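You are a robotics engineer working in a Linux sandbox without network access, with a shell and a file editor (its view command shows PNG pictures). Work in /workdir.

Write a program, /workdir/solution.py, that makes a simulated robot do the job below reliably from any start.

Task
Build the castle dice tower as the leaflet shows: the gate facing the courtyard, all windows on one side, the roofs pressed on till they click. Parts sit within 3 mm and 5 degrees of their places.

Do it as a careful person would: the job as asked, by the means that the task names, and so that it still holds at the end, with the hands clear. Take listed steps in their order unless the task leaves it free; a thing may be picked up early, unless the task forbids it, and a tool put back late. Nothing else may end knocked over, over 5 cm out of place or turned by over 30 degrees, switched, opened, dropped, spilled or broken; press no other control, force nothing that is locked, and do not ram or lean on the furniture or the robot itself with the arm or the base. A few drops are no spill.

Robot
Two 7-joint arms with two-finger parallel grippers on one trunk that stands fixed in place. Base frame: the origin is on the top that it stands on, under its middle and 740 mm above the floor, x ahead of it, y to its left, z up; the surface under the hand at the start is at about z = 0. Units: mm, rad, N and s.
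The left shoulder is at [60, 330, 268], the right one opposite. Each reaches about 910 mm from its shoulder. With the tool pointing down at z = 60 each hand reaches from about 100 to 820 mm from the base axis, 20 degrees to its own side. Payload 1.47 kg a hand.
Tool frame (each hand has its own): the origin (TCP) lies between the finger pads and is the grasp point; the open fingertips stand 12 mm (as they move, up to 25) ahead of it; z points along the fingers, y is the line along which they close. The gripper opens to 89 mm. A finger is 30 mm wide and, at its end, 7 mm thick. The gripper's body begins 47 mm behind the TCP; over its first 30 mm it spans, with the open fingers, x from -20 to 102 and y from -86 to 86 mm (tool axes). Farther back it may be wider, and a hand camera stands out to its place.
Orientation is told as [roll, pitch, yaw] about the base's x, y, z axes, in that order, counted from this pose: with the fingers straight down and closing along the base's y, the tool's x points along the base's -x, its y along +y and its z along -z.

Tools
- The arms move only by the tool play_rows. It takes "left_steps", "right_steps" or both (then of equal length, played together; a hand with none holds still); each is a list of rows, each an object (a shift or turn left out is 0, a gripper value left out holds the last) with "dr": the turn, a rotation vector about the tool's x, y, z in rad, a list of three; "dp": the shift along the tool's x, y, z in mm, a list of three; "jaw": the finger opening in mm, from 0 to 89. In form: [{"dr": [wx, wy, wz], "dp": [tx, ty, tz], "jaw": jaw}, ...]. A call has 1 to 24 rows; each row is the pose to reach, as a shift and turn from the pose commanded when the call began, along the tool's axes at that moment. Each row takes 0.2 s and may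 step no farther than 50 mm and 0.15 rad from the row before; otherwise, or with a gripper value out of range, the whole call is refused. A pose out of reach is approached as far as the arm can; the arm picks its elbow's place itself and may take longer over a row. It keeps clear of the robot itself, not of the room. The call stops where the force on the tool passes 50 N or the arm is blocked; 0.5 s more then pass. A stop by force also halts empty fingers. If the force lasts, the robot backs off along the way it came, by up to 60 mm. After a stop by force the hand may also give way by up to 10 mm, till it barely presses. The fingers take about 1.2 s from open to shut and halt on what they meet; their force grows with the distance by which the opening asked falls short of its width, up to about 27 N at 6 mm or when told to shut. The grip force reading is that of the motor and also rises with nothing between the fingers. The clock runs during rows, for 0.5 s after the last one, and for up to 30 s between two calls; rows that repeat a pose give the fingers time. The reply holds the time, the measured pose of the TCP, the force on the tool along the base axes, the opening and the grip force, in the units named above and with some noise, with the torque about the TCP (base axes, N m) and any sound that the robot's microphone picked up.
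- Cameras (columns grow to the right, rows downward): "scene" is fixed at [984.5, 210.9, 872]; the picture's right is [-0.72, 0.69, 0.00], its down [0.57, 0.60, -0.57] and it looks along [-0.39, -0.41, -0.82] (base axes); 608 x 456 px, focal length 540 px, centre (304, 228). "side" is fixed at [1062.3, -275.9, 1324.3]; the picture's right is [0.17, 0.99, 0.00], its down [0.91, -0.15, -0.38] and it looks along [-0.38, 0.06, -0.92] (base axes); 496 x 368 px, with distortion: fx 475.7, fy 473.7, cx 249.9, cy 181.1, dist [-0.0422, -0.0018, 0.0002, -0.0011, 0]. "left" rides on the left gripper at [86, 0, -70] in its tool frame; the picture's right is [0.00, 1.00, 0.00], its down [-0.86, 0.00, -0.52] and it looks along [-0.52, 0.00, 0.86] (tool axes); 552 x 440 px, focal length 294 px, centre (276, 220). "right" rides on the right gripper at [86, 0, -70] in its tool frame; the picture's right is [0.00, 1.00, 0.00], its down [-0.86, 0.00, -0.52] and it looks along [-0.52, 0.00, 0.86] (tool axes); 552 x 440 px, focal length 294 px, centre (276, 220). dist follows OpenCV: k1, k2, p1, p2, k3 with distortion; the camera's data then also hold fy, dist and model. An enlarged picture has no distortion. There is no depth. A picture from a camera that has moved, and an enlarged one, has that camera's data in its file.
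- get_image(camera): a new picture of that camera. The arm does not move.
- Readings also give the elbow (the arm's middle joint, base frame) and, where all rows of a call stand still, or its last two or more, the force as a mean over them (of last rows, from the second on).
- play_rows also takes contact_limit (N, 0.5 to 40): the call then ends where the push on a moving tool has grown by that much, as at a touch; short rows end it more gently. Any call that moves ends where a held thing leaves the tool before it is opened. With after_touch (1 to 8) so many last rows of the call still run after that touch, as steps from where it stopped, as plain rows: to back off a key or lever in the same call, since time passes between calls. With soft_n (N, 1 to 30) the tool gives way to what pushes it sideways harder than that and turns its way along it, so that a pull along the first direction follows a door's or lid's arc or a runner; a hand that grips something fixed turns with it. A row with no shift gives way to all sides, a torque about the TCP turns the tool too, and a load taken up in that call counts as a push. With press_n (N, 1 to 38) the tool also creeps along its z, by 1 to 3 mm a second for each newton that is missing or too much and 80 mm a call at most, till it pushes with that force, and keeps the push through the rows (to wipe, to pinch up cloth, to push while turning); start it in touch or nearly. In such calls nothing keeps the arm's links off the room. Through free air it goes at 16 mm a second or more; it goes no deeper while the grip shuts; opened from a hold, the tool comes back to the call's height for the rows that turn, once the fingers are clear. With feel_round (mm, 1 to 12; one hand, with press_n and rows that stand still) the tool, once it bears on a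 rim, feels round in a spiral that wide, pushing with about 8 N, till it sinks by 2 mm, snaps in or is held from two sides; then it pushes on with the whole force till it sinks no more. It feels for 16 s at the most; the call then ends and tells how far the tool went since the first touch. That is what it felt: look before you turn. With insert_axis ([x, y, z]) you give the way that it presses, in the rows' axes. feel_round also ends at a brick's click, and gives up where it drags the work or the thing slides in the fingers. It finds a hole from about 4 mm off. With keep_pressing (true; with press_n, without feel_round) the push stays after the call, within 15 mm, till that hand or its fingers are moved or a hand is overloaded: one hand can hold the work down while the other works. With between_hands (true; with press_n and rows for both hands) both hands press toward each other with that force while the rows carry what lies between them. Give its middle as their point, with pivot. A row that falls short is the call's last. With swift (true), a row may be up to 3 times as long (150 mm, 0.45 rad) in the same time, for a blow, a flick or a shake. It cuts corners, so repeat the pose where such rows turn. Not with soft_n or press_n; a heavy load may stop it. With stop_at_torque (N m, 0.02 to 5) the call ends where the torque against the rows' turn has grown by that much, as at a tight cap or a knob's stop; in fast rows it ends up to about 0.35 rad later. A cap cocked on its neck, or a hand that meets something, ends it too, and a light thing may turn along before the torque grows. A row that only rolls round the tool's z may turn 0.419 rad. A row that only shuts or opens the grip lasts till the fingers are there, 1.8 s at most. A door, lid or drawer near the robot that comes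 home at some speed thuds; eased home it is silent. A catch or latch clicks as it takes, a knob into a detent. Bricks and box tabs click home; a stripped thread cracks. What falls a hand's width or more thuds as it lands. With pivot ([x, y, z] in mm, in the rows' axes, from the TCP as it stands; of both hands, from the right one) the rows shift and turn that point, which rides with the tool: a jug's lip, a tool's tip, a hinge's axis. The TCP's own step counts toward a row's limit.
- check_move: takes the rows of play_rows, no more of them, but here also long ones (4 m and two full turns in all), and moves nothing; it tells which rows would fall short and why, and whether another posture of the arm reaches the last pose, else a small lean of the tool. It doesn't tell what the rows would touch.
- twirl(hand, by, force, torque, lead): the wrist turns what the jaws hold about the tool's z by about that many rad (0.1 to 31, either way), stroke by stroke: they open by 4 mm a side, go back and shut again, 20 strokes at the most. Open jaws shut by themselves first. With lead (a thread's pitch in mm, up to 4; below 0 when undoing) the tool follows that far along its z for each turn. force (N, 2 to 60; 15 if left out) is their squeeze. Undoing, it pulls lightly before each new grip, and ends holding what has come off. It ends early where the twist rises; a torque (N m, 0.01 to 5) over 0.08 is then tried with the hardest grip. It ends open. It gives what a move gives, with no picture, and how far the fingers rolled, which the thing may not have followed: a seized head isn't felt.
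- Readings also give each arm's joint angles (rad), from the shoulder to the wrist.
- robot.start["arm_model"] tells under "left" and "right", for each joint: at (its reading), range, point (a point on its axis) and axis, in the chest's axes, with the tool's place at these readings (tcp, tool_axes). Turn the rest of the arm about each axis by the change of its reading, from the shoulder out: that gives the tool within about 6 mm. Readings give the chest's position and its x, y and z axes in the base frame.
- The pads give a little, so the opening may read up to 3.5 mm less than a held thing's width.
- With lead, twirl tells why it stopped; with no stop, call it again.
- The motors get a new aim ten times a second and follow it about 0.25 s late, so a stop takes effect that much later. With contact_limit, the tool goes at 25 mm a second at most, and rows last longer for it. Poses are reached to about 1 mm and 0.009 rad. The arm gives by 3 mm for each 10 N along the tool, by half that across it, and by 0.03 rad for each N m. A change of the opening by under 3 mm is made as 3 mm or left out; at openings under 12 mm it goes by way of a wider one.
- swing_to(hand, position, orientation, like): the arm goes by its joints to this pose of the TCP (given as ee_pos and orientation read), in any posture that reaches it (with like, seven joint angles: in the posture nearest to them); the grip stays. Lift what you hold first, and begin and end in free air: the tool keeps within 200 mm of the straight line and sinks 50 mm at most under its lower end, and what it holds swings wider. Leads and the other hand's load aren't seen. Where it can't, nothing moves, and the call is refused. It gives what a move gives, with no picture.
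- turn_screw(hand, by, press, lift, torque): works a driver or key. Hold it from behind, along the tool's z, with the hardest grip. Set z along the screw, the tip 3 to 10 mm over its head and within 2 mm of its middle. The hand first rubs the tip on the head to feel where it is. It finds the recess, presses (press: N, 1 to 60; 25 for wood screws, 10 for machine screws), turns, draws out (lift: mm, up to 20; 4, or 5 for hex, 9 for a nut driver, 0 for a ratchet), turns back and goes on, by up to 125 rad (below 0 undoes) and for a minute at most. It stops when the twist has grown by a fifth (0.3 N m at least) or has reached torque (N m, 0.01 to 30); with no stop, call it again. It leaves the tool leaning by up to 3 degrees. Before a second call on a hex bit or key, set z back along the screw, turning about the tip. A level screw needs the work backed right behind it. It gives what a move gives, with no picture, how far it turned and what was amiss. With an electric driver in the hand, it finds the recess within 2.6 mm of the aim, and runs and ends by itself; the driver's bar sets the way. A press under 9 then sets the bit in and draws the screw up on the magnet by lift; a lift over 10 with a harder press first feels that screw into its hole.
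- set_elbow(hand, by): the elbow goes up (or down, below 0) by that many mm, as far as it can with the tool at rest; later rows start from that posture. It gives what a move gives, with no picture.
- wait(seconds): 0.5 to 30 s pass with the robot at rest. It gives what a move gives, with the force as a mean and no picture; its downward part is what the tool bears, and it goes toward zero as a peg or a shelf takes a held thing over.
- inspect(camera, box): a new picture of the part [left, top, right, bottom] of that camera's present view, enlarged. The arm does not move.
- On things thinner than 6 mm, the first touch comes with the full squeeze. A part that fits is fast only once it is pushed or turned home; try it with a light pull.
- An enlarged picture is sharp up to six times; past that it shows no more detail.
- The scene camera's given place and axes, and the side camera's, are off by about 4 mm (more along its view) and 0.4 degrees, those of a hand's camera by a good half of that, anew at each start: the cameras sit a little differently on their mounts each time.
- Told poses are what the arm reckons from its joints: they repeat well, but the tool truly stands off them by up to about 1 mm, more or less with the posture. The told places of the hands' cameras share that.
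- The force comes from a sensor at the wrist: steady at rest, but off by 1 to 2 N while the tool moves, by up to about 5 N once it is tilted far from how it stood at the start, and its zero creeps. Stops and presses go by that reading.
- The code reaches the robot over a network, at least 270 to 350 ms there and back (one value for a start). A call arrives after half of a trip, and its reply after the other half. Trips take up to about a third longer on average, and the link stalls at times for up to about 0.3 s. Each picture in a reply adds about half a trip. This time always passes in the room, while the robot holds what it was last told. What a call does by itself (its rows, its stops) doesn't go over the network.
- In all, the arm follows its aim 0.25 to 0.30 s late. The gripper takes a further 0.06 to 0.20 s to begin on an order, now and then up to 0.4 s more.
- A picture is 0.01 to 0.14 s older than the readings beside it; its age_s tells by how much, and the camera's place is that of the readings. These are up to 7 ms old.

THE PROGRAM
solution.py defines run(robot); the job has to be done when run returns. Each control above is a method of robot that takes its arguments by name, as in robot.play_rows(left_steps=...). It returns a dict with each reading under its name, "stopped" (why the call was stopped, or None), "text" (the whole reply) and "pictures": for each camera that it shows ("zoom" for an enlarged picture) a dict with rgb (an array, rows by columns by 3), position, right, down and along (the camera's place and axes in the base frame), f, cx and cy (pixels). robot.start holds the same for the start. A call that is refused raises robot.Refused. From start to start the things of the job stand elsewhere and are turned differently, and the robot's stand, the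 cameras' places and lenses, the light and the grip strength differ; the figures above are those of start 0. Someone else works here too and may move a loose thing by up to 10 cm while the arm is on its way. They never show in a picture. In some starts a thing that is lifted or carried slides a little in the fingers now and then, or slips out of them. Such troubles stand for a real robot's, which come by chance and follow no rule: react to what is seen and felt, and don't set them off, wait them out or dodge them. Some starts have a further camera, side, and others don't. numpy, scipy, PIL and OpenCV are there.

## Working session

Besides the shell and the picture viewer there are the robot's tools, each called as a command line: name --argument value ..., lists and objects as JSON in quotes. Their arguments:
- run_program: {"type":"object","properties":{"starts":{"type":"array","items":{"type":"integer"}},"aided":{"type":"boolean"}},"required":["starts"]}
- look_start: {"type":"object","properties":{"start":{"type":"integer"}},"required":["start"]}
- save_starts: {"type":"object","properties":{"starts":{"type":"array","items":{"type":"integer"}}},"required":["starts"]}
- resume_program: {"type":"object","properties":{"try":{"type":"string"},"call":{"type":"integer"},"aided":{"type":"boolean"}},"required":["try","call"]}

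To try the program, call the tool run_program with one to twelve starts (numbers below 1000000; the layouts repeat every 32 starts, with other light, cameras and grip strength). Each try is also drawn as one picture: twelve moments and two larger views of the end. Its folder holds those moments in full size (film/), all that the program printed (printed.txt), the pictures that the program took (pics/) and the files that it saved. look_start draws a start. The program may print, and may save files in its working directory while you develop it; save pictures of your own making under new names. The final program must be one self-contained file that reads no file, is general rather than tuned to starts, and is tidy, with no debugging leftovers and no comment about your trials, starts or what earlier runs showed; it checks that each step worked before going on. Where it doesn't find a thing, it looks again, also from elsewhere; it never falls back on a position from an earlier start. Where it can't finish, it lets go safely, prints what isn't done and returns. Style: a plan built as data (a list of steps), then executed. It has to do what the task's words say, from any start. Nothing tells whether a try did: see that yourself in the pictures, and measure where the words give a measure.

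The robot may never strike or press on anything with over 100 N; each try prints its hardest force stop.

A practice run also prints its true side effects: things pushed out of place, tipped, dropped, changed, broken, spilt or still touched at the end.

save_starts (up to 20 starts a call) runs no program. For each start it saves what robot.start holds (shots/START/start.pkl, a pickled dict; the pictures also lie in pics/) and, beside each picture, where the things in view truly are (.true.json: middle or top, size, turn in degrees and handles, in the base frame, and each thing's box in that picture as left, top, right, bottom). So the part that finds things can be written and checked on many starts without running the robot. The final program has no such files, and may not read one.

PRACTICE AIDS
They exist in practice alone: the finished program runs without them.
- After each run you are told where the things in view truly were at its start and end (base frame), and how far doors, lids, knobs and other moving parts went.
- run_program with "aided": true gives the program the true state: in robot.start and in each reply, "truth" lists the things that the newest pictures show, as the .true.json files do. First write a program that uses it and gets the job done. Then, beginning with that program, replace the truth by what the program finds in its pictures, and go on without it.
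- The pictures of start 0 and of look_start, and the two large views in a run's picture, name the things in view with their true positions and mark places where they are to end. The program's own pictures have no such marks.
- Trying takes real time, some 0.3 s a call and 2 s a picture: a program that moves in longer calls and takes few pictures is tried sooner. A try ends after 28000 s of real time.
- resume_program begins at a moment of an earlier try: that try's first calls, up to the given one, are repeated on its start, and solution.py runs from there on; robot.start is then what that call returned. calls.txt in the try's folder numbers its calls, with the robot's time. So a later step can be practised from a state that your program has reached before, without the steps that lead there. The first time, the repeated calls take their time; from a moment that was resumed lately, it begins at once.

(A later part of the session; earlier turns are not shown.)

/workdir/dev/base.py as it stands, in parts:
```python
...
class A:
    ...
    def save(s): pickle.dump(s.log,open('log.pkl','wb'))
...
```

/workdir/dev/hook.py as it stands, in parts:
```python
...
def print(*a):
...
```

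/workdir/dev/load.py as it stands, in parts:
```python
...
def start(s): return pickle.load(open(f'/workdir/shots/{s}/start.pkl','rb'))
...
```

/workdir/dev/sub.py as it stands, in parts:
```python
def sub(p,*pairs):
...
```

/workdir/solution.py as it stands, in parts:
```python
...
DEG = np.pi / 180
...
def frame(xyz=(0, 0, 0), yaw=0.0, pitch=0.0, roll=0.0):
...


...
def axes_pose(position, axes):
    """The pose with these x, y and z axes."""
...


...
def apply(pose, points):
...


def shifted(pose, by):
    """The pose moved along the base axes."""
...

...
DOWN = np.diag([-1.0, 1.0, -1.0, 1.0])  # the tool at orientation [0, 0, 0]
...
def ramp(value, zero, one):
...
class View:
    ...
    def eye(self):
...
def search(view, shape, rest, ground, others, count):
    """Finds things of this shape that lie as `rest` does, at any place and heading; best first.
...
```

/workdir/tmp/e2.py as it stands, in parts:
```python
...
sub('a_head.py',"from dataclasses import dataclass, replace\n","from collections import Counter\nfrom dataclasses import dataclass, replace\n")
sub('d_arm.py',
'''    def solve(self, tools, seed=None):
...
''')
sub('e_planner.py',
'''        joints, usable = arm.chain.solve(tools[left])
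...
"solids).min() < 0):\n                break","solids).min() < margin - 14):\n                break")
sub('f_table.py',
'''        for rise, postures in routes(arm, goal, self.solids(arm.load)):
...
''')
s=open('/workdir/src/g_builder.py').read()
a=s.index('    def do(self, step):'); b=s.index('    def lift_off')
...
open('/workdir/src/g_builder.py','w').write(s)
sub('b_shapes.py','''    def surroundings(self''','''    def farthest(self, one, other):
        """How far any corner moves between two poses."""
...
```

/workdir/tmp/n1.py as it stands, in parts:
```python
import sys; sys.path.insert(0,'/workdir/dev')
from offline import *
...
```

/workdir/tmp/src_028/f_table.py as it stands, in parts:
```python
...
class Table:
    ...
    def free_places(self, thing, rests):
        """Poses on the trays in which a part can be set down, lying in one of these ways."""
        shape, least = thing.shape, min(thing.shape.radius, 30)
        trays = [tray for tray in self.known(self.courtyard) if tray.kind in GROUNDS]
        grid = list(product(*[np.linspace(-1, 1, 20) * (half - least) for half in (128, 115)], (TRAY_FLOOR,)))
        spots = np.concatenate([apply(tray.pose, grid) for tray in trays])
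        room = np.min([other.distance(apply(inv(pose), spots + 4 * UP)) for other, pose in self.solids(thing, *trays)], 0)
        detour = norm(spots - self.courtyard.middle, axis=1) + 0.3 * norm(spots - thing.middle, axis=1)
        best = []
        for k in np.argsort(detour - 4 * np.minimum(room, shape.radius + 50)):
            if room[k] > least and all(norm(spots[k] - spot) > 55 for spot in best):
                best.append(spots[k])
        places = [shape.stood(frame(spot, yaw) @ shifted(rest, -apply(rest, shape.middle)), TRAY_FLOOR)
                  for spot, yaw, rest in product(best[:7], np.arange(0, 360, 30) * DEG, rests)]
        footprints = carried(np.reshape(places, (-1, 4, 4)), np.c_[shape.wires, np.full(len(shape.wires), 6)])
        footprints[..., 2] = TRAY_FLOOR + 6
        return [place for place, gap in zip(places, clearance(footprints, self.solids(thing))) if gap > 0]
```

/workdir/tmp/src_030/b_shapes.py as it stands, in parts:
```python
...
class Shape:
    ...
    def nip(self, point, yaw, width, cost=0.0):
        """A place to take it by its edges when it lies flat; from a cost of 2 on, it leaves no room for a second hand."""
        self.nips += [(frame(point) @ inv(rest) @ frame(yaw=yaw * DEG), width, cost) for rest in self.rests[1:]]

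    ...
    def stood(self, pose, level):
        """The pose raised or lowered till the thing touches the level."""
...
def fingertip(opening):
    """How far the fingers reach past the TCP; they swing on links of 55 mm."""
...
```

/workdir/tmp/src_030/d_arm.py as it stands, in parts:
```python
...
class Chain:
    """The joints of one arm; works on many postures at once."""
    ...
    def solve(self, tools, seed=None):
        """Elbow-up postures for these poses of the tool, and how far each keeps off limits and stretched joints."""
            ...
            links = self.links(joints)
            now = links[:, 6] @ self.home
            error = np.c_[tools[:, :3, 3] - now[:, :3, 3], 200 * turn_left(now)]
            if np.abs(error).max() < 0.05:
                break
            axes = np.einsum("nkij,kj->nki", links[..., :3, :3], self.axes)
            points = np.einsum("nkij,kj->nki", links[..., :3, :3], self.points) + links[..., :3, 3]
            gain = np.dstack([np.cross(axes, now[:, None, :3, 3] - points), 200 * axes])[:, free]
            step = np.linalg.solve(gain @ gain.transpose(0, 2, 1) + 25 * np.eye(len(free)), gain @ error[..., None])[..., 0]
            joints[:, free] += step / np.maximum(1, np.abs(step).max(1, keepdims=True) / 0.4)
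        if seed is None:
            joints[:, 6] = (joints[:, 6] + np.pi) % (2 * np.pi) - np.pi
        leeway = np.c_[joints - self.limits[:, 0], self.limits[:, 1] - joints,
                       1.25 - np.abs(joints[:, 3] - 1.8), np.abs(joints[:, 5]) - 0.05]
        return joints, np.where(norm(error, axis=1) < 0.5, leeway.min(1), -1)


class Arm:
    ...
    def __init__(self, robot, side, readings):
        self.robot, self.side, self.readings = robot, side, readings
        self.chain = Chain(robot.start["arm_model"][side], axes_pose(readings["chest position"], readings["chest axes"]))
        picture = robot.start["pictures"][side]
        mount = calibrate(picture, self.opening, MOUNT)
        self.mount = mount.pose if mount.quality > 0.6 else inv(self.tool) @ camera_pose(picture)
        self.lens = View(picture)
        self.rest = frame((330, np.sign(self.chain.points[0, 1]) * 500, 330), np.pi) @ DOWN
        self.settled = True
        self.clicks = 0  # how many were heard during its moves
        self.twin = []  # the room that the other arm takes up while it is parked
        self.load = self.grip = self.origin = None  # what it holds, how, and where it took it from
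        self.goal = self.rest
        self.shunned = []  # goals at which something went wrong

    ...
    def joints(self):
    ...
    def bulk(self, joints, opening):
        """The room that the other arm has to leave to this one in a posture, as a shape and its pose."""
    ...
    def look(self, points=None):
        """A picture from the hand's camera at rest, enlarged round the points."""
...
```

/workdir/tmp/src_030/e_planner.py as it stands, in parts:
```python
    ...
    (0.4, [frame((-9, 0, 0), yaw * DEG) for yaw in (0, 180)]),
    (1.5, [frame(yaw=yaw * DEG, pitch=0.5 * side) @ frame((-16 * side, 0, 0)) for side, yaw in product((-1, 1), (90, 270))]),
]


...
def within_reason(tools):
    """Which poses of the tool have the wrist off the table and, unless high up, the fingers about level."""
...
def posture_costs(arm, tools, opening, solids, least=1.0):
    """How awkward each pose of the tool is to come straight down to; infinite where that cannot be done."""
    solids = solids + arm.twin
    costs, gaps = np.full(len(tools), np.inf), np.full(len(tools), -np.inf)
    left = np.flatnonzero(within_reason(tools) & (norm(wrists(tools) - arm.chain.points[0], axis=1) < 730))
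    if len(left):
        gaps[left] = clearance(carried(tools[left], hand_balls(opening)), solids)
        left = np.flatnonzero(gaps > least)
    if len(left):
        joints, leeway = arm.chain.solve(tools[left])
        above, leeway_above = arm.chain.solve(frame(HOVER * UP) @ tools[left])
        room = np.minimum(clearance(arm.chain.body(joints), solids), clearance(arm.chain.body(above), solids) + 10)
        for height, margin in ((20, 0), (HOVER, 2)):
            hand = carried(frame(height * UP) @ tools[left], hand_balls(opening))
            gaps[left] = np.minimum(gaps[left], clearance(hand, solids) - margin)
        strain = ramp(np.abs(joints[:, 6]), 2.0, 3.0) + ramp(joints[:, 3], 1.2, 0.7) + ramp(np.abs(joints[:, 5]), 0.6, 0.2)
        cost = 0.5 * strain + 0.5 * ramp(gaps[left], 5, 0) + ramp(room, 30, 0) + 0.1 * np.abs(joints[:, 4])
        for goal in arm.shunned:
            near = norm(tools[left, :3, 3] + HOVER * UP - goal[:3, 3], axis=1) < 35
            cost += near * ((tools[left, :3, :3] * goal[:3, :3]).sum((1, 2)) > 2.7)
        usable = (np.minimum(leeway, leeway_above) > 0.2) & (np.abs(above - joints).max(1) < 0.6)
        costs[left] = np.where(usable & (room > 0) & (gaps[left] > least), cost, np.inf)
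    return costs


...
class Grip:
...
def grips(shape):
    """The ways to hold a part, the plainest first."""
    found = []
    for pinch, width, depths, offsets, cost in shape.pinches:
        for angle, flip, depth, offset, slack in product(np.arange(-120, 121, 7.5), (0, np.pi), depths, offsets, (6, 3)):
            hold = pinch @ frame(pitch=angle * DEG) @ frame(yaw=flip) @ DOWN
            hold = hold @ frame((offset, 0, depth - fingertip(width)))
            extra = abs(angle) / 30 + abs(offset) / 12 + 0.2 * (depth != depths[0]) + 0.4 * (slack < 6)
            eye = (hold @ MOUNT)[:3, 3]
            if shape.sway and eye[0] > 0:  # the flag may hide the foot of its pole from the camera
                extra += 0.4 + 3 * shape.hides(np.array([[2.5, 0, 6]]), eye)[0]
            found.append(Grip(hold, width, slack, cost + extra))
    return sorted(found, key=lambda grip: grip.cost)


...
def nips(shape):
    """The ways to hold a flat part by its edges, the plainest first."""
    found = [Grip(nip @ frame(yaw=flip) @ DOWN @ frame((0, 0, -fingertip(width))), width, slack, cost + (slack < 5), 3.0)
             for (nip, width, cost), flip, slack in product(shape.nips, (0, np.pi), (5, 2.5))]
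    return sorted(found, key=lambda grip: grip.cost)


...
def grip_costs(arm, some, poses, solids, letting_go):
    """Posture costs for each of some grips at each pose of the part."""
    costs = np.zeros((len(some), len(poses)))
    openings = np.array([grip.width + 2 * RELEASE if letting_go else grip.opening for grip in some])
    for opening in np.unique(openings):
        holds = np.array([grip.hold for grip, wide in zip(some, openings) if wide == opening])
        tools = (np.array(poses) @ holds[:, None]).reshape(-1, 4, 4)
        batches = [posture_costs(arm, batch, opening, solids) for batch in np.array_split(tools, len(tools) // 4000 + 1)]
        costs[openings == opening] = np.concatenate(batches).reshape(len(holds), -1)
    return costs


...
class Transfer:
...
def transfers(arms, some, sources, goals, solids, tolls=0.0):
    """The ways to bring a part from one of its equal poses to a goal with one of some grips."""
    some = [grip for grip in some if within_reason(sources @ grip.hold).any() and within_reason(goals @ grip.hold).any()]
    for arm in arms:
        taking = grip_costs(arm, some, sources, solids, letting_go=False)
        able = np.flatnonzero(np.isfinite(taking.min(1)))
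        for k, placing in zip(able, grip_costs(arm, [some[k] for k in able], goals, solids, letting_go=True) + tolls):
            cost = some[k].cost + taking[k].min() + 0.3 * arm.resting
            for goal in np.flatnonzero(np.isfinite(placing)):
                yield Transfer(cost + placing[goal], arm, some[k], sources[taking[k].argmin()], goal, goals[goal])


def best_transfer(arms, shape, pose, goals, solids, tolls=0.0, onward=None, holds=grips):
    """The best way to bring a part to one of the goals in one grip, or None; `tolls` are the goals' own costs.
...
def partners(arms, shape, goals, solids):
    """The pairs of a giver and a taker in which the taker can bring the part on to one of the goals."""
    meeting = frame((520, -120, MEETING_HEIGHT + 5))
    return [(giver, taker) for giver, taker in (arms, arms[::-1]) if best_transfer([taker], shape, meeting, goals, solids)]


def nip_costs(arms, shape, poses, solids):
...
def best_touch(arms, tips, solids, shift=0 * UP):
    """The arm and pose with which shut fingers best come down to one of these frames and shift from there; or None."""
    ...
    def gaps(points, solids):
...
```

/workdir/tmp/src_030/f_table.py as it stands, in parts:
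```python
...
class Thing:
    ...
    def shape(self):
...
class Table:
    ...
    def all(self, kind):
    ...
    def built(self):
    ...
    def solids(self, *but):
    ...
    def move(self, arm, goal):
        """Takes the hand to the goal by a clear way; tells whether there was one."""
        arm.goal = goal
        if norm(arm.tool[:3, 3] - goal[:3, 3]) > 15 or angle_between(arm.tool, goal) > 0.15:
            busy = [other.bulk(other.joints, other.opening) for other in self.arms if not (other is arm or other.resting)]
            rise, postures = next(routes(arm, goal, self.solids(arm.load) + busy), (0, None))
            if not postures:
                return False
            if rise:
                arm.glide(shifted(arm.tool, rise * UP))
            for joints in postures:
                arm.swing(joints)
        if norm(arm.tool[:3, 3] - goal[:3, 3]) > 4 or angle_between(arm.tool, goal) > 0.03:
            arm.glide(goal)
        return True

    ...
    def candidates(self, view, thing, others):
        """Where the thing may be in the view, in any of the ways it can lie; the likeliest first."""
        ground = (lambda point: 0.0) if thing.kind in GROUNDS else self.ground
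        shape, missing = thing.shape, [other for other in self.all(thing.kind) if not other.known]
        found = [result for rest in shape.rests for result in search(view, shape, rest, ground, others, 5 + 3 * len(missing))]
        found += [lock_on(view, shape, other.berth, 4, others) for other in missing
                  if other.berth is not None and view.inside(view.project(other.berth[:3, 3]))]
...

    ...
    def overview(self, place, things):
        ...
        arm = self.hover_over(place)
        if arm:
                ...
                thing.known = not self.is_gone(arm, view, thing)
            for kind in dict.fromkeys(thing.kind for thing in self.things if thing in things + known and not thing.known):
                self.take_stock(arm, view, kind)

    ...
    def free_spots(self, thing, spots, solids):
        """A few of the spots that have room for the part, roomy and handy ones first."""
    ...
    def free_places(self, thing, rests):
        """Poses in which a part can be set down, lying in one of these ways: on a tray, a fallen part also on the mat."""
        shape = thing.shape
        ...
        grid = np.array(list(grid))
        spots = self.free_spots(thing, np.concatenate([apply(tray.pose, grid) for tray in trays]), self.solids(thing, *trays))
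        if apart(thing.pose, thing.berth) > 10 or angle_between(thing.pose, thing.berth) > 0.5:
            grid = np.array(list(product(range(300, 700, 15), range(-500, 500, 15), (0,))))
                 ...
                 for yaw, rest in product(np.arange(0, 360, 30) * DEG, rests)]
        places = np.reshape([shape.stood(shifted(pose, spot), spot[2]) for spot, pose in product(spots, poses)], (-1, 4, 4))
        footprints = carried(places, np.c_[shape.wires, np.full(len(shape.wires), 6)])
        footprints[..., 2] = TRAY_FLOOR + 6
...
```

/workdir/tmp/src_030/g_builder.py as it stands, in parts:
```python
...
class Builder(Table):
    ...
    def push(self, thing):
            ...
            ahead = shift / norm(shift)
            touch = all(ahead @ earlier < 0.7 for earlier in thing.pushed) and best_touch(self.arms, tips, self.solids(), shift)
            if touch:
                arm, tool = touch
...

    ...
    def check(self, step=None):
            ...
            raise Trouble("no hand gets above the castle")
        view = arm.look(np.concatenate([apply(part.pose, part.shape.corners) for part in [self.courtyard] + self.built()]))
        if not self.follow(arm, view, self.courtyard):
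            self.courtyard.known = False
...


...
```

run_program --starts '[0,1,2,3,9,10,21,31]'

```text
start 0: the program ran to its end; ended at 10 s after 4 calls; force stops 0; side effects: none; picture: runs/032_start0/film.png
truly, at the start (base frame, mm): castle courtyard middle [556.0, -203.0, 7.0], turned 81.0 degrees; grey gatehouse middle [491.0, -430.0, 34.0], turned 92.0 degrees; beige storey middle [614.0, -546.0, 28.0], turned 92.0 degrees; purple storey middle [611.0, -426.0, 28.0], turned 92.0 degrees; battlement crown middle [494.0, -550.0, 24.0], turned 92.0 degrees; long rampart middle [650.0, 50.0, 21.0], turned 90.0 degrees; long rampart middle [595.0, 50.0, 21.0], turned 90.0 degrees; short rampart middle [650.0, 170.0, 21.0], turned 180.0 degrees; corner pillar middle [465.0, 0.0, 26.0], turned 90.0 degrees; red pennant middle [465.0, 125.0, 30.0], turned 90.0 degrees; corner pillar middle [465.0, 55.0, 26.0], turned 90.0 degrees; yellow pennant middle [465.0, 190.0, 30.0], turned 90.0 degrees; blue turret roof middle [533.0, 5.0, 17.0], turned 90.0 degrees; blue turret roof middle [511.0, 48.0, 11.0], turned -99.0 degrees; blue turret roof middle [542.0, 94.0, 11.0], turned -59.0 degrees; blue turret roof middle [533.0, 170.0, 17.0], turned 90.0 degrees
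truly, at the end (base frame, mm): castle courtyard middle [556.0, -203.0, 7.0], turned 81.0 degrees; grey gatehouse middle [491.0, -430.0, 34.0], turned 92.0 degrees; beige storey middle [614.0, -546.0, 28.0], turned 92.0 degrees; purple storey middle [611.0, -426.0, 28.0], turned 92.0 degrees; battlement crown middle [494.0, -550.0, 24.0], turned 92.0 degrees; long rampart middle [650.0, 50.0, 21.0], turned 90.0 degrees; long rampart middle [595.0, 50.0, 21.0], turned 90.0 degrees; short rampart middle [650.0, 170.0, 21.0], turned 180.0 degrees; corner pillar middle [465.0, 0.0, 26.0], turned 90.0 degrees; red pennant middle [465.0, 125.0, 30.0], turned 90.0 degrees; corner pillar middle [465.0, 55.0, 26.0], turned 90.0 degrees; yellow pennant middle [465.0, 190.0, 30.0], turned 90.0 degrees; blue turret roof middle [533.0, 5.0, 17.0], turned 90.0 degrees; blue turret roof middle [511.0, 48.0, 11.0], turned -99.0 degrees; blue turret roof middle [542.0, 94.0, 11.0], turned -59.0 degrees; blue turret roof middle [533.0, 170.0, 17.0], turned 90.0 degrees

start 1: the program ran to its end; ended at 12 s after 5 calls; force stops 0; side effects: none; picture: runs/032_start1/film.png
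truly, at the start (base frame, mm): castle courtyard middle [461.0, -43.0, 7.0], turned 71.0 degrees; grey gatehouse middle [591.0, -241.0, 34.0], turned 131.0 degrees; beige storey middle [760.0, -254.0, 28.0], turned 131.0 degrees; purple storey middle [682.0, -163.0, 28.0], turned 131.0 degrees; battlement crown middle [669.0, -332.0, 24.0], turned 131.0 degrees; long rampart middle [354.0, 206.0, 21.0], turned 130.0 degrees; long rampart middle [312.0, 171.0, 21.0], turned 130.0 degrees; short rampart middle [277.0, 298.0, 21.0], turned -140.0 degrees; corner pillar middle [245.0, 48.0, 26.0], turned 130.0 degrees; red pennant middle [164.0, 144.0, 30.0], turned 130.0 degrees; corner pillar middle [210.0, 90.0, 26.0], turned 130.0 degrees; yellow pennant middle [122.0, 194.0, 30.0], turned 130.0 degrees; blue turret roof middle [294.0, 96.0, 17.0], turned 130.0 degrees; blue turret roof middle [258.0, 138.0, 17.0], turned 130.0 degrees; blue turret roof middle [206.0, 173.0, 11.0], turned 69.0 degrees; blue turret roof middle [187.0, 222.0, 17.0], turned 130.0 degrees
truly, at the end (base frame, mm): castle courtyard middle [461.0, -43.0, 7.0], turned 71.0 degrees; grey gatehouse middle [591.0, -241.0, 34.0], turned 131.0 degrees; beige storey middle [760.0, -254.0, 28.0], turned 131.0 degrees; purple storey middle [682.0, -163.0, 28.0], turned 131.0 degrees; battlement crown middle [669.0, -332.0, 24.0], turned 131.0 degrees; long rampart middle [354.0, 206.0, 21.0], turned 130.0 degrees; long rampart middle [312.0, 171.0, 21.0], turned 130.0 degrees; short rampart middle [277.0, 298.0, 21.0], turned -140.0 degrees; corner pillar middle [245.0, 48.0, 26.0], turned 130.0 degrees; red pennant middle [164.0, 144.0, 30.0], turned 130.0 degrees; corner pillar middle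 [210.0, 90.0, 26.0], turned 130.0 degrees; yellow pennant middle [122.0, 194.0, 30.0], turned 130.0 degrees; blue turret roof middle [294.0, 96.0, 17.0], turned 130.0 degrees; blue turret roof middle [258.0, 138.0, 17.0], turned 130.0 degrees; blue turret roof middle [206.0, 173.0, 11.0], turned 69.0 degrees; blue turret roof middle [187.0, 222.0, 17.0], turned 130.0 degrees

start 2: the program ran to its end; ended at 13 s after 5 calls; force stops 0; side effects: none; picture: runs/032_start2/film.png
truly, at the start (base frame, mm): castle courtyard middle [519.0, -167.0, 7.0], turned 155.0 degrees; grey gatehouse middle [491.0, -446.0, 34.0], turned 94.0 degrees; beige storey middle [620.0, -557.0, 28.0], turned 94.0 degrees; purple storey middle [610.0, -437.0, 28.0], turned 94.0 degrees; battlement crown middle [500.0, -566.0, 24.0], turned 94.0 degrees; long rampart middle [650.0, 50.0, 21.0], turned 90.0 degrees; long rampart middle [595.0, 50.0, 21.0], turned 90.0 degrees; short rampart middle [650.0, 170.0, 21.0], turned 180.0 degrees; corner pillar middle [465.0, 0.0, 26.0], turned 90.0 degrees; red pennant middle [465.0, 125.0, 30.0], turned 90.0 degrees; corner pillar middle [465.0, 55.0, 26.0], turned 90.0 degrees; yellow pennant middle [465.0, 190.0, 30.0], turned 90.0 degrees; blue turret roof middle [533.0, 5.0, 17.0], turned 90.0 degrees; blue turret roof middle [559.0, 73.0, 11.0], turned 76.0 degrees; blue turret roof middle [533.0, 115.0, 17.0], turned 90.0 degrees; blue turret roof middle [533.0, 170.0, 17.0], turned 90.0 degrees
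truly, at the end (base frame, mm): castle courtyard middle [519.0, -167.0, 7.0], turned 155.0 degrees; grey gatehouse middle [491.0, -446.0, 34.0], turned 94.0 degrees; beige storey middle [620.0, -557.0, 28.0], turned 94.0 degrees; purple storey middle [610.0, -437.0, 28.0], turned 94.0 degrees; battlement crown middle [500.0, -566.0, 24.0], turned 94.0 degrees; long rampart middle [650.0, 50.0, 21.0], turned 90.0 degrees; long rampart middle [595.0, 50.0, 21.0], turned 90.0 degrees; short rampart middle [650.0, 170.0, 21.0], turned 180.0 degrees; corner pillar middle [465.0, 0.0, 26.0], turned 90.0 degrees; red pennant middle [465.0, 125.0, 30.0], turned 90.0 degrees; corner pillar middle [465.0, 55.0, 26.0], turned 90.0 degrees; yellow pennant middle [465.0, 190.0, 30.0], turned 90.0 degrees; blue turret roof middle [533.0, 5.0, 17.0], turned 90.0 degrees; blue turret roof middle [559.0, 73.0, 11.0], turned 76.0 degrees; blue turret roof middle [533.0, 115.0, 17.0], turned 90.0 degrees; blue turret roof middle [533.0, 170.0, 17.0], turned 90.0 degrees

start 3: the program ran to its end; ended at 10 s after 4 calls; force stops 0; side effects: none; picture: runs/032_start3/film.png
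truly, at the start (base frame, mm): castle courtyard middle [520.0, -181.0, 7.0], turned -140.0 degrees; grey gatehouse middle [488.0, -425.0, 34.0], turned 88.0 degrees; beige storey middle [605.0, -549.0, 28.0], turned 88.0 degrees; purple storey middle [608.0, -429.0, 28.0], turned 88.0 degrees; battlement crown middle [485.0, -545.0, 24.0], turned 88.0 degrees; long rampart middle [644.0, 48.0, 21.0], turned 88.0 degrees; long rampart middle [589.0, 50.0, 21.0], turned 88.0 degrees; short rampart middle [647.0, 168.0, 21.0], turned 178.0 degrees; corner pillar middle [458.0, 3.0, 26.0], turned 88.0 degrees; red pennant middle [461.0, 129.0, 30.0], turned 88.0 degrees; corner pillar middle [459.0, 58.0, 26.0], turned 88.0 degrees; yellow pennant middle [463.0, 194.0, 30.0], turned 88.0 degrees; blue turret roof middle [526.0, 6.0, 17.0], turned 88.0 degrees; blue turret roof middle [527.0, 61.0, 17.0], turned 88.0 degrees; blue turret roof middle [514.0, 103.0, 11.0], turned 93.0 degrees; blue turret roof middle [531.0, 171.0, 17.0], turned 88.0 degrees
truly, at the end (base frame, mm): castle courtyard middle [520.0, -181.0, 7.0], turned -140.0 degrees; grey gatehouse middle [488.0, -425.0, 34.0], turned 88.0 degrees; beige storey middle [605.0, -549.0, 28.0], turned 88.0 degrees; purple storey middle [608.0, -429.0, 28.0], turned 88.0 degrees; battlement crown middle [485.0, -545.0, 24.0], turned 88.0 degrees; long rampart middle [644.0, 48.0, 21.0], turned 88.0 degrees; long rampart middle [589.0, 50.0, 21.0], turned 88.0 degrees; short rampart middle [647.0, 168.0, 21.0], turned 178.0 degrees; corner pillar middle [458.0, 3.0, 26.0], turned 88.0 degrees; red pennant middle [461.0, 129.0, 30.0], turned 88.0 degrees; corner pillar middle [459.0, 58.0, 26.0], turned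 88.0 degrees; yellow pennant middle [463.0, 194.0, 30.0], turned 88.0 degrees; blue turret roof middle [526.0, 6.0, 17.0], turned 88.0 degrees; blue turret roof middle [527.0, 61.0, 17.0], turned 88.0 degrees; blue turret roof middle [514.0, 103.0, 11.0], turned 93.0 degrees; blue turret roof middle [531.0, 171.0, 17.0], turned 88.0 degrees

start 9: the program ran to its end; ended at 14 s after 6 calls; force stops 0; side effects: none; picture: runs/032_start9/film.png
truly, at the start (base frame, mm): castle courtyard middle [516.0, -173.0, 7.0], turned -164.0 degrees; grey gatehouse middle [490.0, -448.0, 34.0], turned 93.0 degrees; beige storey middle [617.0, -561.0, 28.0], turned 93.0 degrees; purple storey middle [610.0, -441.0, 28.0], turned 93.0 degrees; battlement crown middle [498.0, -568.0, 24.0], turned 93.0 degrees; long rampart middle [649.0, 61.0, 21.0], turned 93.0 degrees; long rampart middle [594.0, 58.0, 21.0], turned 93.0 degrees; short rampart middle [642.0, 180.0, 21.0], turned -177.0 degrees; corner pillar middle [467.0, 1.0, 26.0], turned 93.0 degrees; red pennant middle [460.0, 126.0, 30.0], turned 93.0 degrees; corner pillar middle [464.0, 56.0, 26.0], turned 93.0 degrees; yellow pennant middle [457.0, 191.0, 30.0], turned 93.0 degrees; blue turret roof middle [534.0, 10.0, 17.0], turned 93.0 degrees; blue turret roof middle [531.0, 64.0, 17.0], turned 93.0 degrees; blue turret roof middle [541.0, 135.0, 11.0], turned 144.0 degrees; blue turret roof middle [526.0, 174.0, 17.0], turned 93.0 degrees
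truly, at the end (base frame, mm): castle courtyard middle [516.0, -173.0, 7.0], turned -164.0 degrees; grey gatehouse middle [490.0, -448.0, 34.0], turned 93.0 degrees; beige storey middle [617.0, -561.0, 28.0], turned 93.0 degrees; purple storey middle [610.0, -441.0, 28.0], turned 93.0 degrees; battlement crown middle [498.0, -568.0, 24.0], turned 93.0 degrees; long rampart middle [649.0, 61.0, 21.0], turned 93.0 degrees; long rampart middle [594.0, 58.0, 21.0], turned 93.0 degrees; short rampart middle [642.0, 180.0, 21.0], turned -177.0 degrees; corner pillar middle [467.0, 1.0, 26.0], turned 93.0 degrees; red pennant middle [460.0, 126.0, 30.0], turned 93.0 degrees; corner pillar middle [464.0, 56.0, 26.0], turned 93.0 degrees; yellow pennant middle [457.0, 191.0, 30.0], turned 93.0 degrees; blue turret roof middle [534.0, 10.0, 17.0], turned 93.0 degrees; blue turret roof middle [531.0, 64.0, 17.0], turned 93.0 degrees; blue turret roof middle [541.0, 135.0, 11.0], turned 144.0 degrees; blue turret roof middle [526.0, 174.0, 17.0], turned 93.0 degrees

start 10: the program ran to its end; ended at 13 s after 6 calls; force stops 0; side effects: none; picture: runs/032_start10/film.png
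truly, at the start (base frame, mm): castle courtyard middle [544.0, -186.0, 7.0], turned -162.0 degrees; grey gatehouse middle [492.0, -460.0, 34.0], turned 96.0 degrees; beige storey middle [624.0, -566.0, 28.0], turned 96.0 degrees; purple storey middle [612.0, -447.0, 28.0], turned 96.0 degrees; battlement crown middle [505.0, -579.0, 24.0], turned 96.0 degrees; long rampart middle [656.0, 59.0, 21.0], turned 88.0 degrees; long rampart middle [601.0, 61.0, 21.0], turned 88.0 degrees; short rampart middle [661.0, 179.0, 21.0], turned 178.0 degrees; corner pillar middle [469.0, 17.0, 26.0], turned 88.0 degrees; red pennant middle [474.0, 142.0, 30.0], turned 88.0 degrees; corner pillar middle [471.0, 72.0, 26.0], turned 88.0 degrees; yellow pennant middle [477.0, 207.0, 30.0], turned 88.0 degrees; blue turret roof middle [537.0, 19.0, 17.0], turned 88.0 degrees; blue turret roof middle [535.0, 71.0, 11.0], turned 74.0 degrees; blue turret roof middle [527.0, 138.0, 11.0], turned 44.0 degrees; blue turret roof middle [544.0, 184.0, 17.0], turned 88.0 degrees
truly, at the end (base frame, mm): castle courtyard middle [544.0, -186.0, 7.0], turned -162.0 degrees; grey gatehouse middle [492.0, -460.0, 34.0], turned 96.0 degrees; beige storey middle [624.0, -566.0, 28.0], turned 96.0 degrees; purple storey middle [612.0, -447.0, 28.0], turned 96.0 degrees; battlement crown middle [505.0, -579.0, 24.0], turned 96.0 degrees; long rampart middle [656.0, 59.0, 21.0], turned 88.0 degrees; long rampart middle [601.0, 61.0, 21.0], turned 88.0 degrees; short rampart middle [661.0, 179.0, 21.0], turned 178.0 degrees; corner pillar middle [469.0, 17.0, 26.0], turned 88.0 degrees; red pennant middle [474.0, 142.0, 30.0], turned 88.0 degrees; corner pillar middle [471.0, 72.0, 26.0],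 turned 88.0 degrees; yellow pennant middle [477.0, 207.0, 30.0], turned 88.0 degrees; blue turret roof middle [537.0, 19.0, 17.0], turned 88.0 degrees; blue turret roof middle [535.0, 71.0, 11.0], turned 74.0 degrees; blue turret roof middle [527.0, 138.0, 11.0], turned 44.0 degrees; blue turret roof middle [544.0, 184.0, 17.0], turned 88.0 degrees

start 21: the program ran to its end; ended at 10 s after 4 calls; force stops 0; side effects: none; picture: runs/032_start21/film.png
truly, at the start (base frame, mm): castle courtyard middle [556.0, -209.0, 7.0], turned 34.0 degrees; grey gatehouse middle [484.0, -413.0, 34.0], turned 90.0 degrees; beige storey middle [604.0, -533.0, 28.0], turned 90.0 degrees; purple storey middle [604.0, -413.0, 28.0], turned 90.0 degrees; battlement crown middle [484.0, -533.0, 24.0], turned 90.0 degrees; long rampart middle [657.0, 49.0, 21.0], turned 87.0 degrees; long rampart middle [603.0, 52.0, 21.0], turned 87.0 degrees; short rampart middle [663.0, 169.0, 21.0], turned 177.0 degrees; corner pillar middle [470.0, 8.0, 26.0], turned 87.0 degrees; red pennant middle [476.0, 133.0, 30.0], turned 87.0 degrees; corner pillar middle [473.0, 63.0, 26.0], turned 87.0 degrees; yellow pennant middle [479.0, 198.0, 30.0], turned 87.0 degrees; blue turret roof middle [539.0, 10.0, 17.0], turned 87.0 degrees; blue turret roof middle [581.0, 56.0, 11.0], turned -10.0 degrees; blue turret roof middle [570.0, 125.0, 11.0], turned -149.0 degrees; blue turret roof middle [546.0, 175.0, 17.0], turned 87.0 degrees
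truly, at the end (base frame, mm): castle courtyard middle [556.0, -209.0, 7.0], turned 34.0 degrees; grey gatehouse middle [484.0, -413.0, 34.0], turned 90.0 degrees; beige storey middle [604.0, -533.0, 28.0], turned 90.0 degrees; purple storey middle [604.0, -413.0, 28.0], turned 90.0 degrees; battlement crown middle [484.0, -533.0, 24.0], turned 90.0 degrees; long rampart middle [657.0, 49.0, 21.0], turned 87.0 degrees; long rampart middle [603.0, 52.0, 21.0], turned 87.0 degrees; short rampart middle [663.0, 169.0, 21.0], turned 177.0 degrees; corner pillar middle [470.0, 8.0, 26.0], turned 87.0 degrees; red pennant middle [476.0, 133.0, 30.0], turned 87.0 degrees; corner pillar middle [473.0, 63.0, 26.0], turned 87.0 degrees; yellow pennant middle [479.0, 198.0, 30.0], turned 87.0 degrees; blue turret roof middle [539.0, 10.0, 17.0], turned 87.0 degrees; blue turret roof middle [581.0, 56.0, 11.0], turned -10.0 degrees; blue turret roof middle [570.0, 125.0, 11.0], turned -149.0 degrees; blue turret roof middle [546.0, 175.0, 17.0], turned 87.0 degrees

start 31: the program ran to its end; ended at 11 s after 5 calls; force stops 0; side effects: none; picture: runs/032_start31/film.png
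truly, at the start (base frame, mm): castle courtyard middle [568.0, -194.0, 7.0], turned 102.0 degrees; grey gatehouse middle [497.0, -447.0, 34.0], turned 85.0 degrees; beige storey middle [606.0, -578.0, 28.0], turned 85.0 degrees; purple storey middle [617.0, -458.0, 28.0], turned 85.0 degrees; battlement crown middle [486.0, -566.0, 24.0], turned 85.0 degrees; long rampart middle [658.0, 64.0, 21.0], turned 93.0 degrees; long rampart middle [603.0, 61.0, 21.0], turned 93.0 degrees; short rampart middle [651.0, 184.0, 21.0], turned -177.0 degrees; corner pillar middle [476.0, 4.0, 26.0], turned 93.0 degrees; red pennant middle [469.0, 129.0, 30.0], turned 93.0 degrees; corner pillar middle [473.0, 59.0, 26.0], turned 93.0 degrees; yellow pennant middle [465.0, 194.0, 30.0], turned 93.0 degrees; blue turret roof middle [543.0, 12.0, 17.0], turned 93.0 degrees; blue turret roof middle [602.0, 129.0, 11.0], turned -93.0 degrees; blue turret roof middle [540.0, 147.0, 11.0], turned 31.0 degrees; blue turret roof middle [534.0, 177.0, 17.0], turned 93.0 degrees
truly, at the end (base frame, mm): castle courtyard middle [568.0, -194.0, 7.0], turned 102.0 degrees; grey gatehouse middle [497.0, -447.0, 34.0], turned 85.0 degrees; beige storey middle [606.0, -578.0, 28.0], turned 85.0 degrees; purple storey middle [617.0, -458.0, 28.0], turned 85.0 degrees; battlement crown middle [486.0, -566.0, 24.0], turned 85.0 degrees; long rampart middle [658.0, 64.0, 21.0], turned 93.0 degrees; long rampart middle [603.0, 61.0, 21.0], turned 93.0 degrees; short rampart middle [651.0, 184.0, 21.0], turned -177.0 degrees; corner pillar middle [476.0, 4.0, 26.0], turned 93.0 degrees; red pennant middle [469.0, 129.0, 30.0], turned 93.0 degrees; corner pillar middle [473.0, 59.0, 26.0],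 turned 93.0 degrees; yellow pennant middle [465.0, 194.0, 30.0], turned 93.0 degrees; blue turret roof middle [543.0, 12.0, 17.0], turned 93.0 degrees; blue turret roof middle [602.0, 129.0, 11.0], turned -93.0 degrees; blue turret roof middle [540.0, 147.0, 11.0], turned 31.0 degrees; blue turret roof middle [534.0, 177.0, 17.0], turned 93.0 degrees
```

```bash
cd /workdir; python - <<'E'
from PIL import Image
import glob
fs=sorted(glob.glob('runs/032_*/leaf.png'));print(fs)
o=Image.new('RGB',(1320,1200))
for k,f in enumerate(fs): o.paste(Image.open(f),(k%2*660,k//2*300))
o.save('tmp/a.png')
E
```

```text
['runs/032_start0/leaf.png', 'runs/032_start1/leaf.png', 'runs/032_start10/leaf.png', 'runs/032_start2/leaf.png', 'runs/032_start21/leaf.png', 'runs/032_start3/leaf.png', 'runs/032_start31/leaf.png', 'runs/032_start9/leaf.png']
```

View /workdir/tmp/a.png

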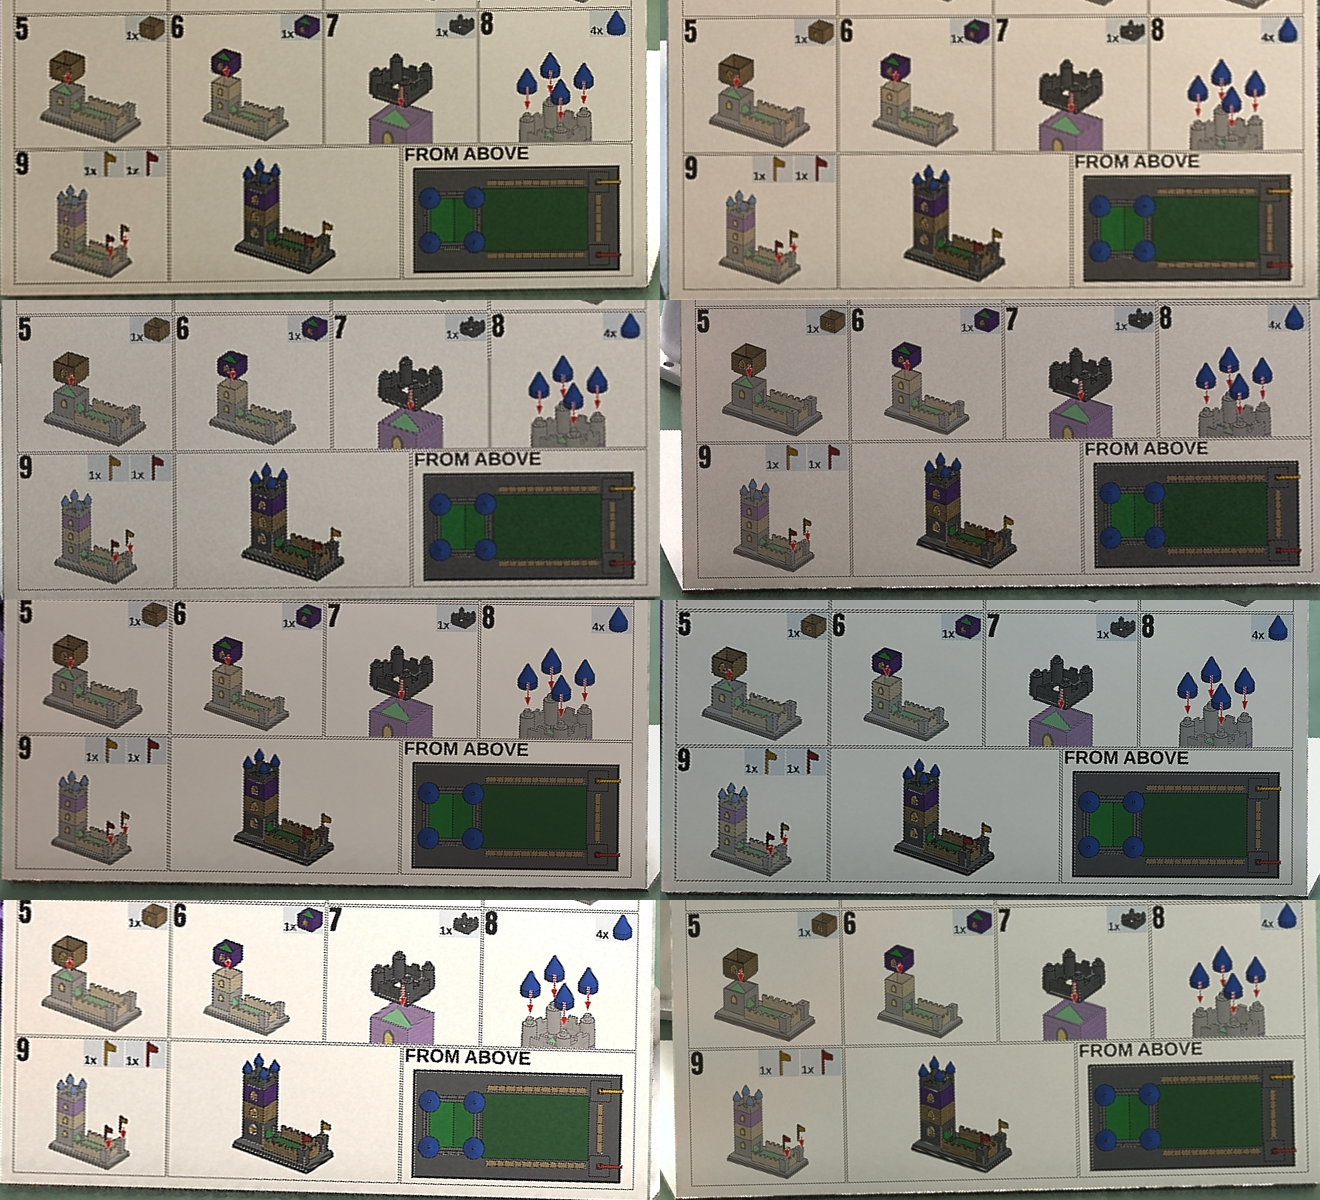

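```bash
cd /workdir; cat > tmp/e.py <<'E'
import sys; sys.path.insert(0,'/workdir/dev')
from sub import sub
sub('b_shapes.py',
'"""A place to take it by its edges when it lies flat; from a cost of 2 on, it leaves no room for a second hand."""',
'"""A place to take it by its edges when it lies flat; a cost of 2 or more means no room for a second hand."""')
sub('d_arm.py',
'''            step = np.linalg.solve(gain @ gain.transpose(0, 2, 1) + 25 * np.eye(len(free)), gain @ error[..., None])[..., 0]
''','''            damped = gain @ gain.transpose(0, 2, 1) + 25 * np.eye(len(free))
            step = np.linalg.solve(damped, gain @ error[..., None])[..., 0]
''',
'''        self.chain = Chain(robot.start["arm_model"][side], axes_pose(readings["chest position"], readings["chest axes"]))
''','''        chest = axes_pose(readings["chest position"], readings["chest axes"])
        self.chain = Chain(robot.start["arm_model"][side], chest)
''')
sub('e_planner.py',
'''    (1.5, [frame(yaw=yaw * DEG, pitch=0.5 * side) @ frame((-16 * side, 0, 0)) for side, yaw in product((-1, 1), (90, 270))]),
''','''    (1.5, [frame(yaw=yaw * DEG, pitch=0.5 * side) @ frame((-16 * side, 0, 0))
           for side, yaw in product((-1, 1), (90, 270))]),
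''',
'''        strain = ramp(np.abs(joints[:, 6]), 2.0, 3.0) + ramp(joints[:, 3], 1.2, 0.7) + ramp(np.abs(joints[:, 5]), 0.6, 0.2)
        cost = 0.5 * strain + 0.5 * ramp(gaps[left], 5, 0) + ramp(room, 30, 0) + 0.1 * np.abs(joints[:, 4])
''','''        elbow, forearm, wrist, roll = np.abs(joints[:, 3:]).T
        strain = ramp(roll, 2.0, 3.0) + ramp(elbow, 1.2, 0.7) + ramp(wrist, 0.6, 0.2)
        cost = 0.5 * strain + 0.5 * ramp(gaps[left], 5, 0) + ramp(room, 30, 0) + 0.1 * forearm
''',
'''    found = []
    for pinch, width, depths, offsets, cost in shape.pinches:
        for angle, flip, depth, offset, slack in product(np.arange(-120, 121, 7.5), (0, np.pi), depths, offsets, (6, 3)):
''','''    found, angles = [], np.arange(-120, 121, 7.5)
    for pinch, width, depths, offsets, cost in shape.pinches:
        for angle, flip, depth, offset, slack in product(angles, (0, np.pi), depths, offsets, (6, 3)):
''',
'''    found = [Grip(nip @ frame(yaw=flip) @ DOWN @ frame((0, 0, -fingertip(width))), width, slack, cost + (slack < 5), 3.0)
             for (nip, width, cost), flip, slack in product(shape.nips, (0, np.pi), (5, 2.5))]
''','''    found = []
    for (nip, width, cost), flip, slack in product(shape.nips, (0, np.pi), (5, 2.5)):
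        hold = nip @ frame(yaw=flip) @ DOWN @ frame((0, 0, -fingertip(width)))
        found.append(Grip(hold, width, slack, cost + (slack < 5), dig=3.0))
''',
'''        batches = [posture_costs(arm, batch, opening, solids) for batch in np.array_split(tools, len(tools) // 4000 + 1)]
        costs[openings == opening] = np.concatenate(batches).reshape(len(holds), -1)
''','''        batches = np.array_split(tools, len(tools) // 4000 + 1)
        each = np.concatenate([posture_costs(arm, batch, opening, solids) for batch in batches])
        costs[openings == opening] = each.reshape(len(holds), -1)
''',
'''    some = [grip for grip in some if within_reason(sources @ grip.hold).any() and within_reason(goals @ grip.hold).any()]
''','''    some = [grip for grip in some if all(within_reason(poses @ grip.hold).any() for poses in (sources, goals))]
''',
'''    return [(giver, taker) for giver, taker in (arms, arms[::-1]) if best_transfer([taker], shape, meeting, goals, solids)]
''','''    return [(giver, taker) for giver, taker in (arms, arms[::-1])
            if best_transfer([taker], shape, meeting, goals, solids)]
''')
sub('f_table.py',
'''            busy = [other.bulk(other.joints, other.opening) for other in self.arms if not (other is arm or other.resting)]
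''','''            busy = [other.bulk(other.joints, other.opening) for other in self.arms
                    if not (other is arm or other.resting)]
''',
'''        found = [result for rest in shape.rests for result in search(view, shape, rest, ground, others, 5 + 3 * len(missing))]
''','''        count = 5 + 3 * len(missing)
        found = [result for rest in shape.rests for result in search(view, shape, rest, ground, others, count)]
''',
'''            for kind in dict.fromkeys(thing.kind for thing in self.things if thing in things + known and not thing.known):
''','''            missing = [thing for thing in self.things if thing in things + known and not thing.known]
            for kind in dict.fromkeys(thing.kind for thing in missing):
''',
'"""Poses in which a part can be set down, lying in one of these ways: on a tray, a fallen part also on the mat."""',
'"""Poses to set a part down in, lying in one of these ways: on a tray, a stray part also on the mat."""',
'''        spots = self.free_spots(thing, np.concatenate([apply(tray.pose, grid) for tray in trays]), self.solids(thing, *trays))
''','''        spots = np.concatenate([apply(tray.pose, grid) for tray in trays])
        spots = self.free_spots(thing, spots, self.solids(thing, *trays))
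''',
'''        places = np.reshape([shape.stood(shifted(pose, spot), spot[2]) for spot, pose in product(spots, poses)], (-1, 4, 4))
''','''        places = [shape.stood(shifted(pose, spot), spot[2]) for spot, pose in product(spots, poses)]
        places = np.reshape(places, (-1, 4, 4))
''')
sub('g_builder.py',
'''            touch = all(ahead @ earlier < 0.7 for earlier in thing.pushed) and best_touch(self.arms, tips, self.solids(), shift)
''','''            untried = all(ahead @ earlier < 0.7 for earlier in thing.pushed)
            touch = untried and best_touch(self.arms, tips, self.solids(), shift)
''',
'''        view = arm.look(np.concatenate([apply(part.pose, part.shape.corners) for part in [self.courtyard] + self.built()]))
''','''        castle = [self.courtyard] + self.built()
        view = arm.look(np.concatenate([apply(part.pose, part.shape.corners) for part in castle]))
''')
E
python tmp/e.py; awk 'length>120 {print FILENAME":"FNR": "$0}' src/*.py; dev/mk.sh; python -m pyflakes solution.py; python -m pycodestyle --max-line-length=120 solution.py 2>&1 | head
```

```text
python3.13: No module named pycodestyle
python3.13: No module named pyflakes
```

```bash
cd /workdir; ls runs/030_start110 runs/030_start110/film; cat runs/030_start110/printed.txt; python - <<'E'
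import ast,re,collections
src=''.join(open(f'/workdir/src/{n}').read() for n in sorted(__import__('os').listdir('/workdir/src')) if n.endswith('.py'))
t=ast.parse(src)
names=collections.Counter(re.findall(r'\w+',src))
for n in ast.walk(t):
    if isinstance(n,(ast.FunctionDef,ast.ClassDef)) and names[n.name]<2: print('unused def',n.name)
    if isinstance(n,(ast.Import,ast.ImportFrom)):
        for a in n.names:
            if names[a.asname or a.name]<2: print('unused import',a.name)
for n in t.body:
    if isinstance(n,ast.Assign):
        for x in ast.walk(n.targets[0]):
            if isinstance(x,ast.Name) and names[x.id]<2: print('unused const',x.id)
for f in ast.walk(t):
    if isinstance(f,ast.FunctionDef):
        st=collections.Counter(x.id for x in ast.walk(f) if isinstance(x,ast.Name) and isinstance(x.ctx,ast.Store))
        ld=collections.Counter(x.id for x in ast.walk(f) if isinstance(x,ast.Name) and isinstance(x.ctx,ast.Load))
        for k in list(st)+[a.arg for a in f.args.args]:
            if not ld[k] and k not in('_','self'): print('unused local',f.name,k)
attrs=collections.Counter((x.attr,type(x.ctx).__name__) for x in ast.walk(t) if isinstance(x,ast.Attribute))
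for (a,c) in attrs:
    if c=='Store' and not attrs[a,'Load']: print('unused attr',a)
E
```

```text
runs/030_start110:
calls.txt
dev.txt
film
film.png
log.pkl
pics
printed.txt
snaps.pkl
solution.py

runs/030_start110/film:
00_0s.png
01_35s.png
02_81s.png
03_119s.png
04_173s.png
05_245s.png
06_305s.png
07_423s.png
08_587s.png
09_724s.png
10_849s.png
11_956s.png
fetch: it found no way there; nothing moved
The castle is built.
peak MB 477 cpu 125
unused def run
unused local check step
```

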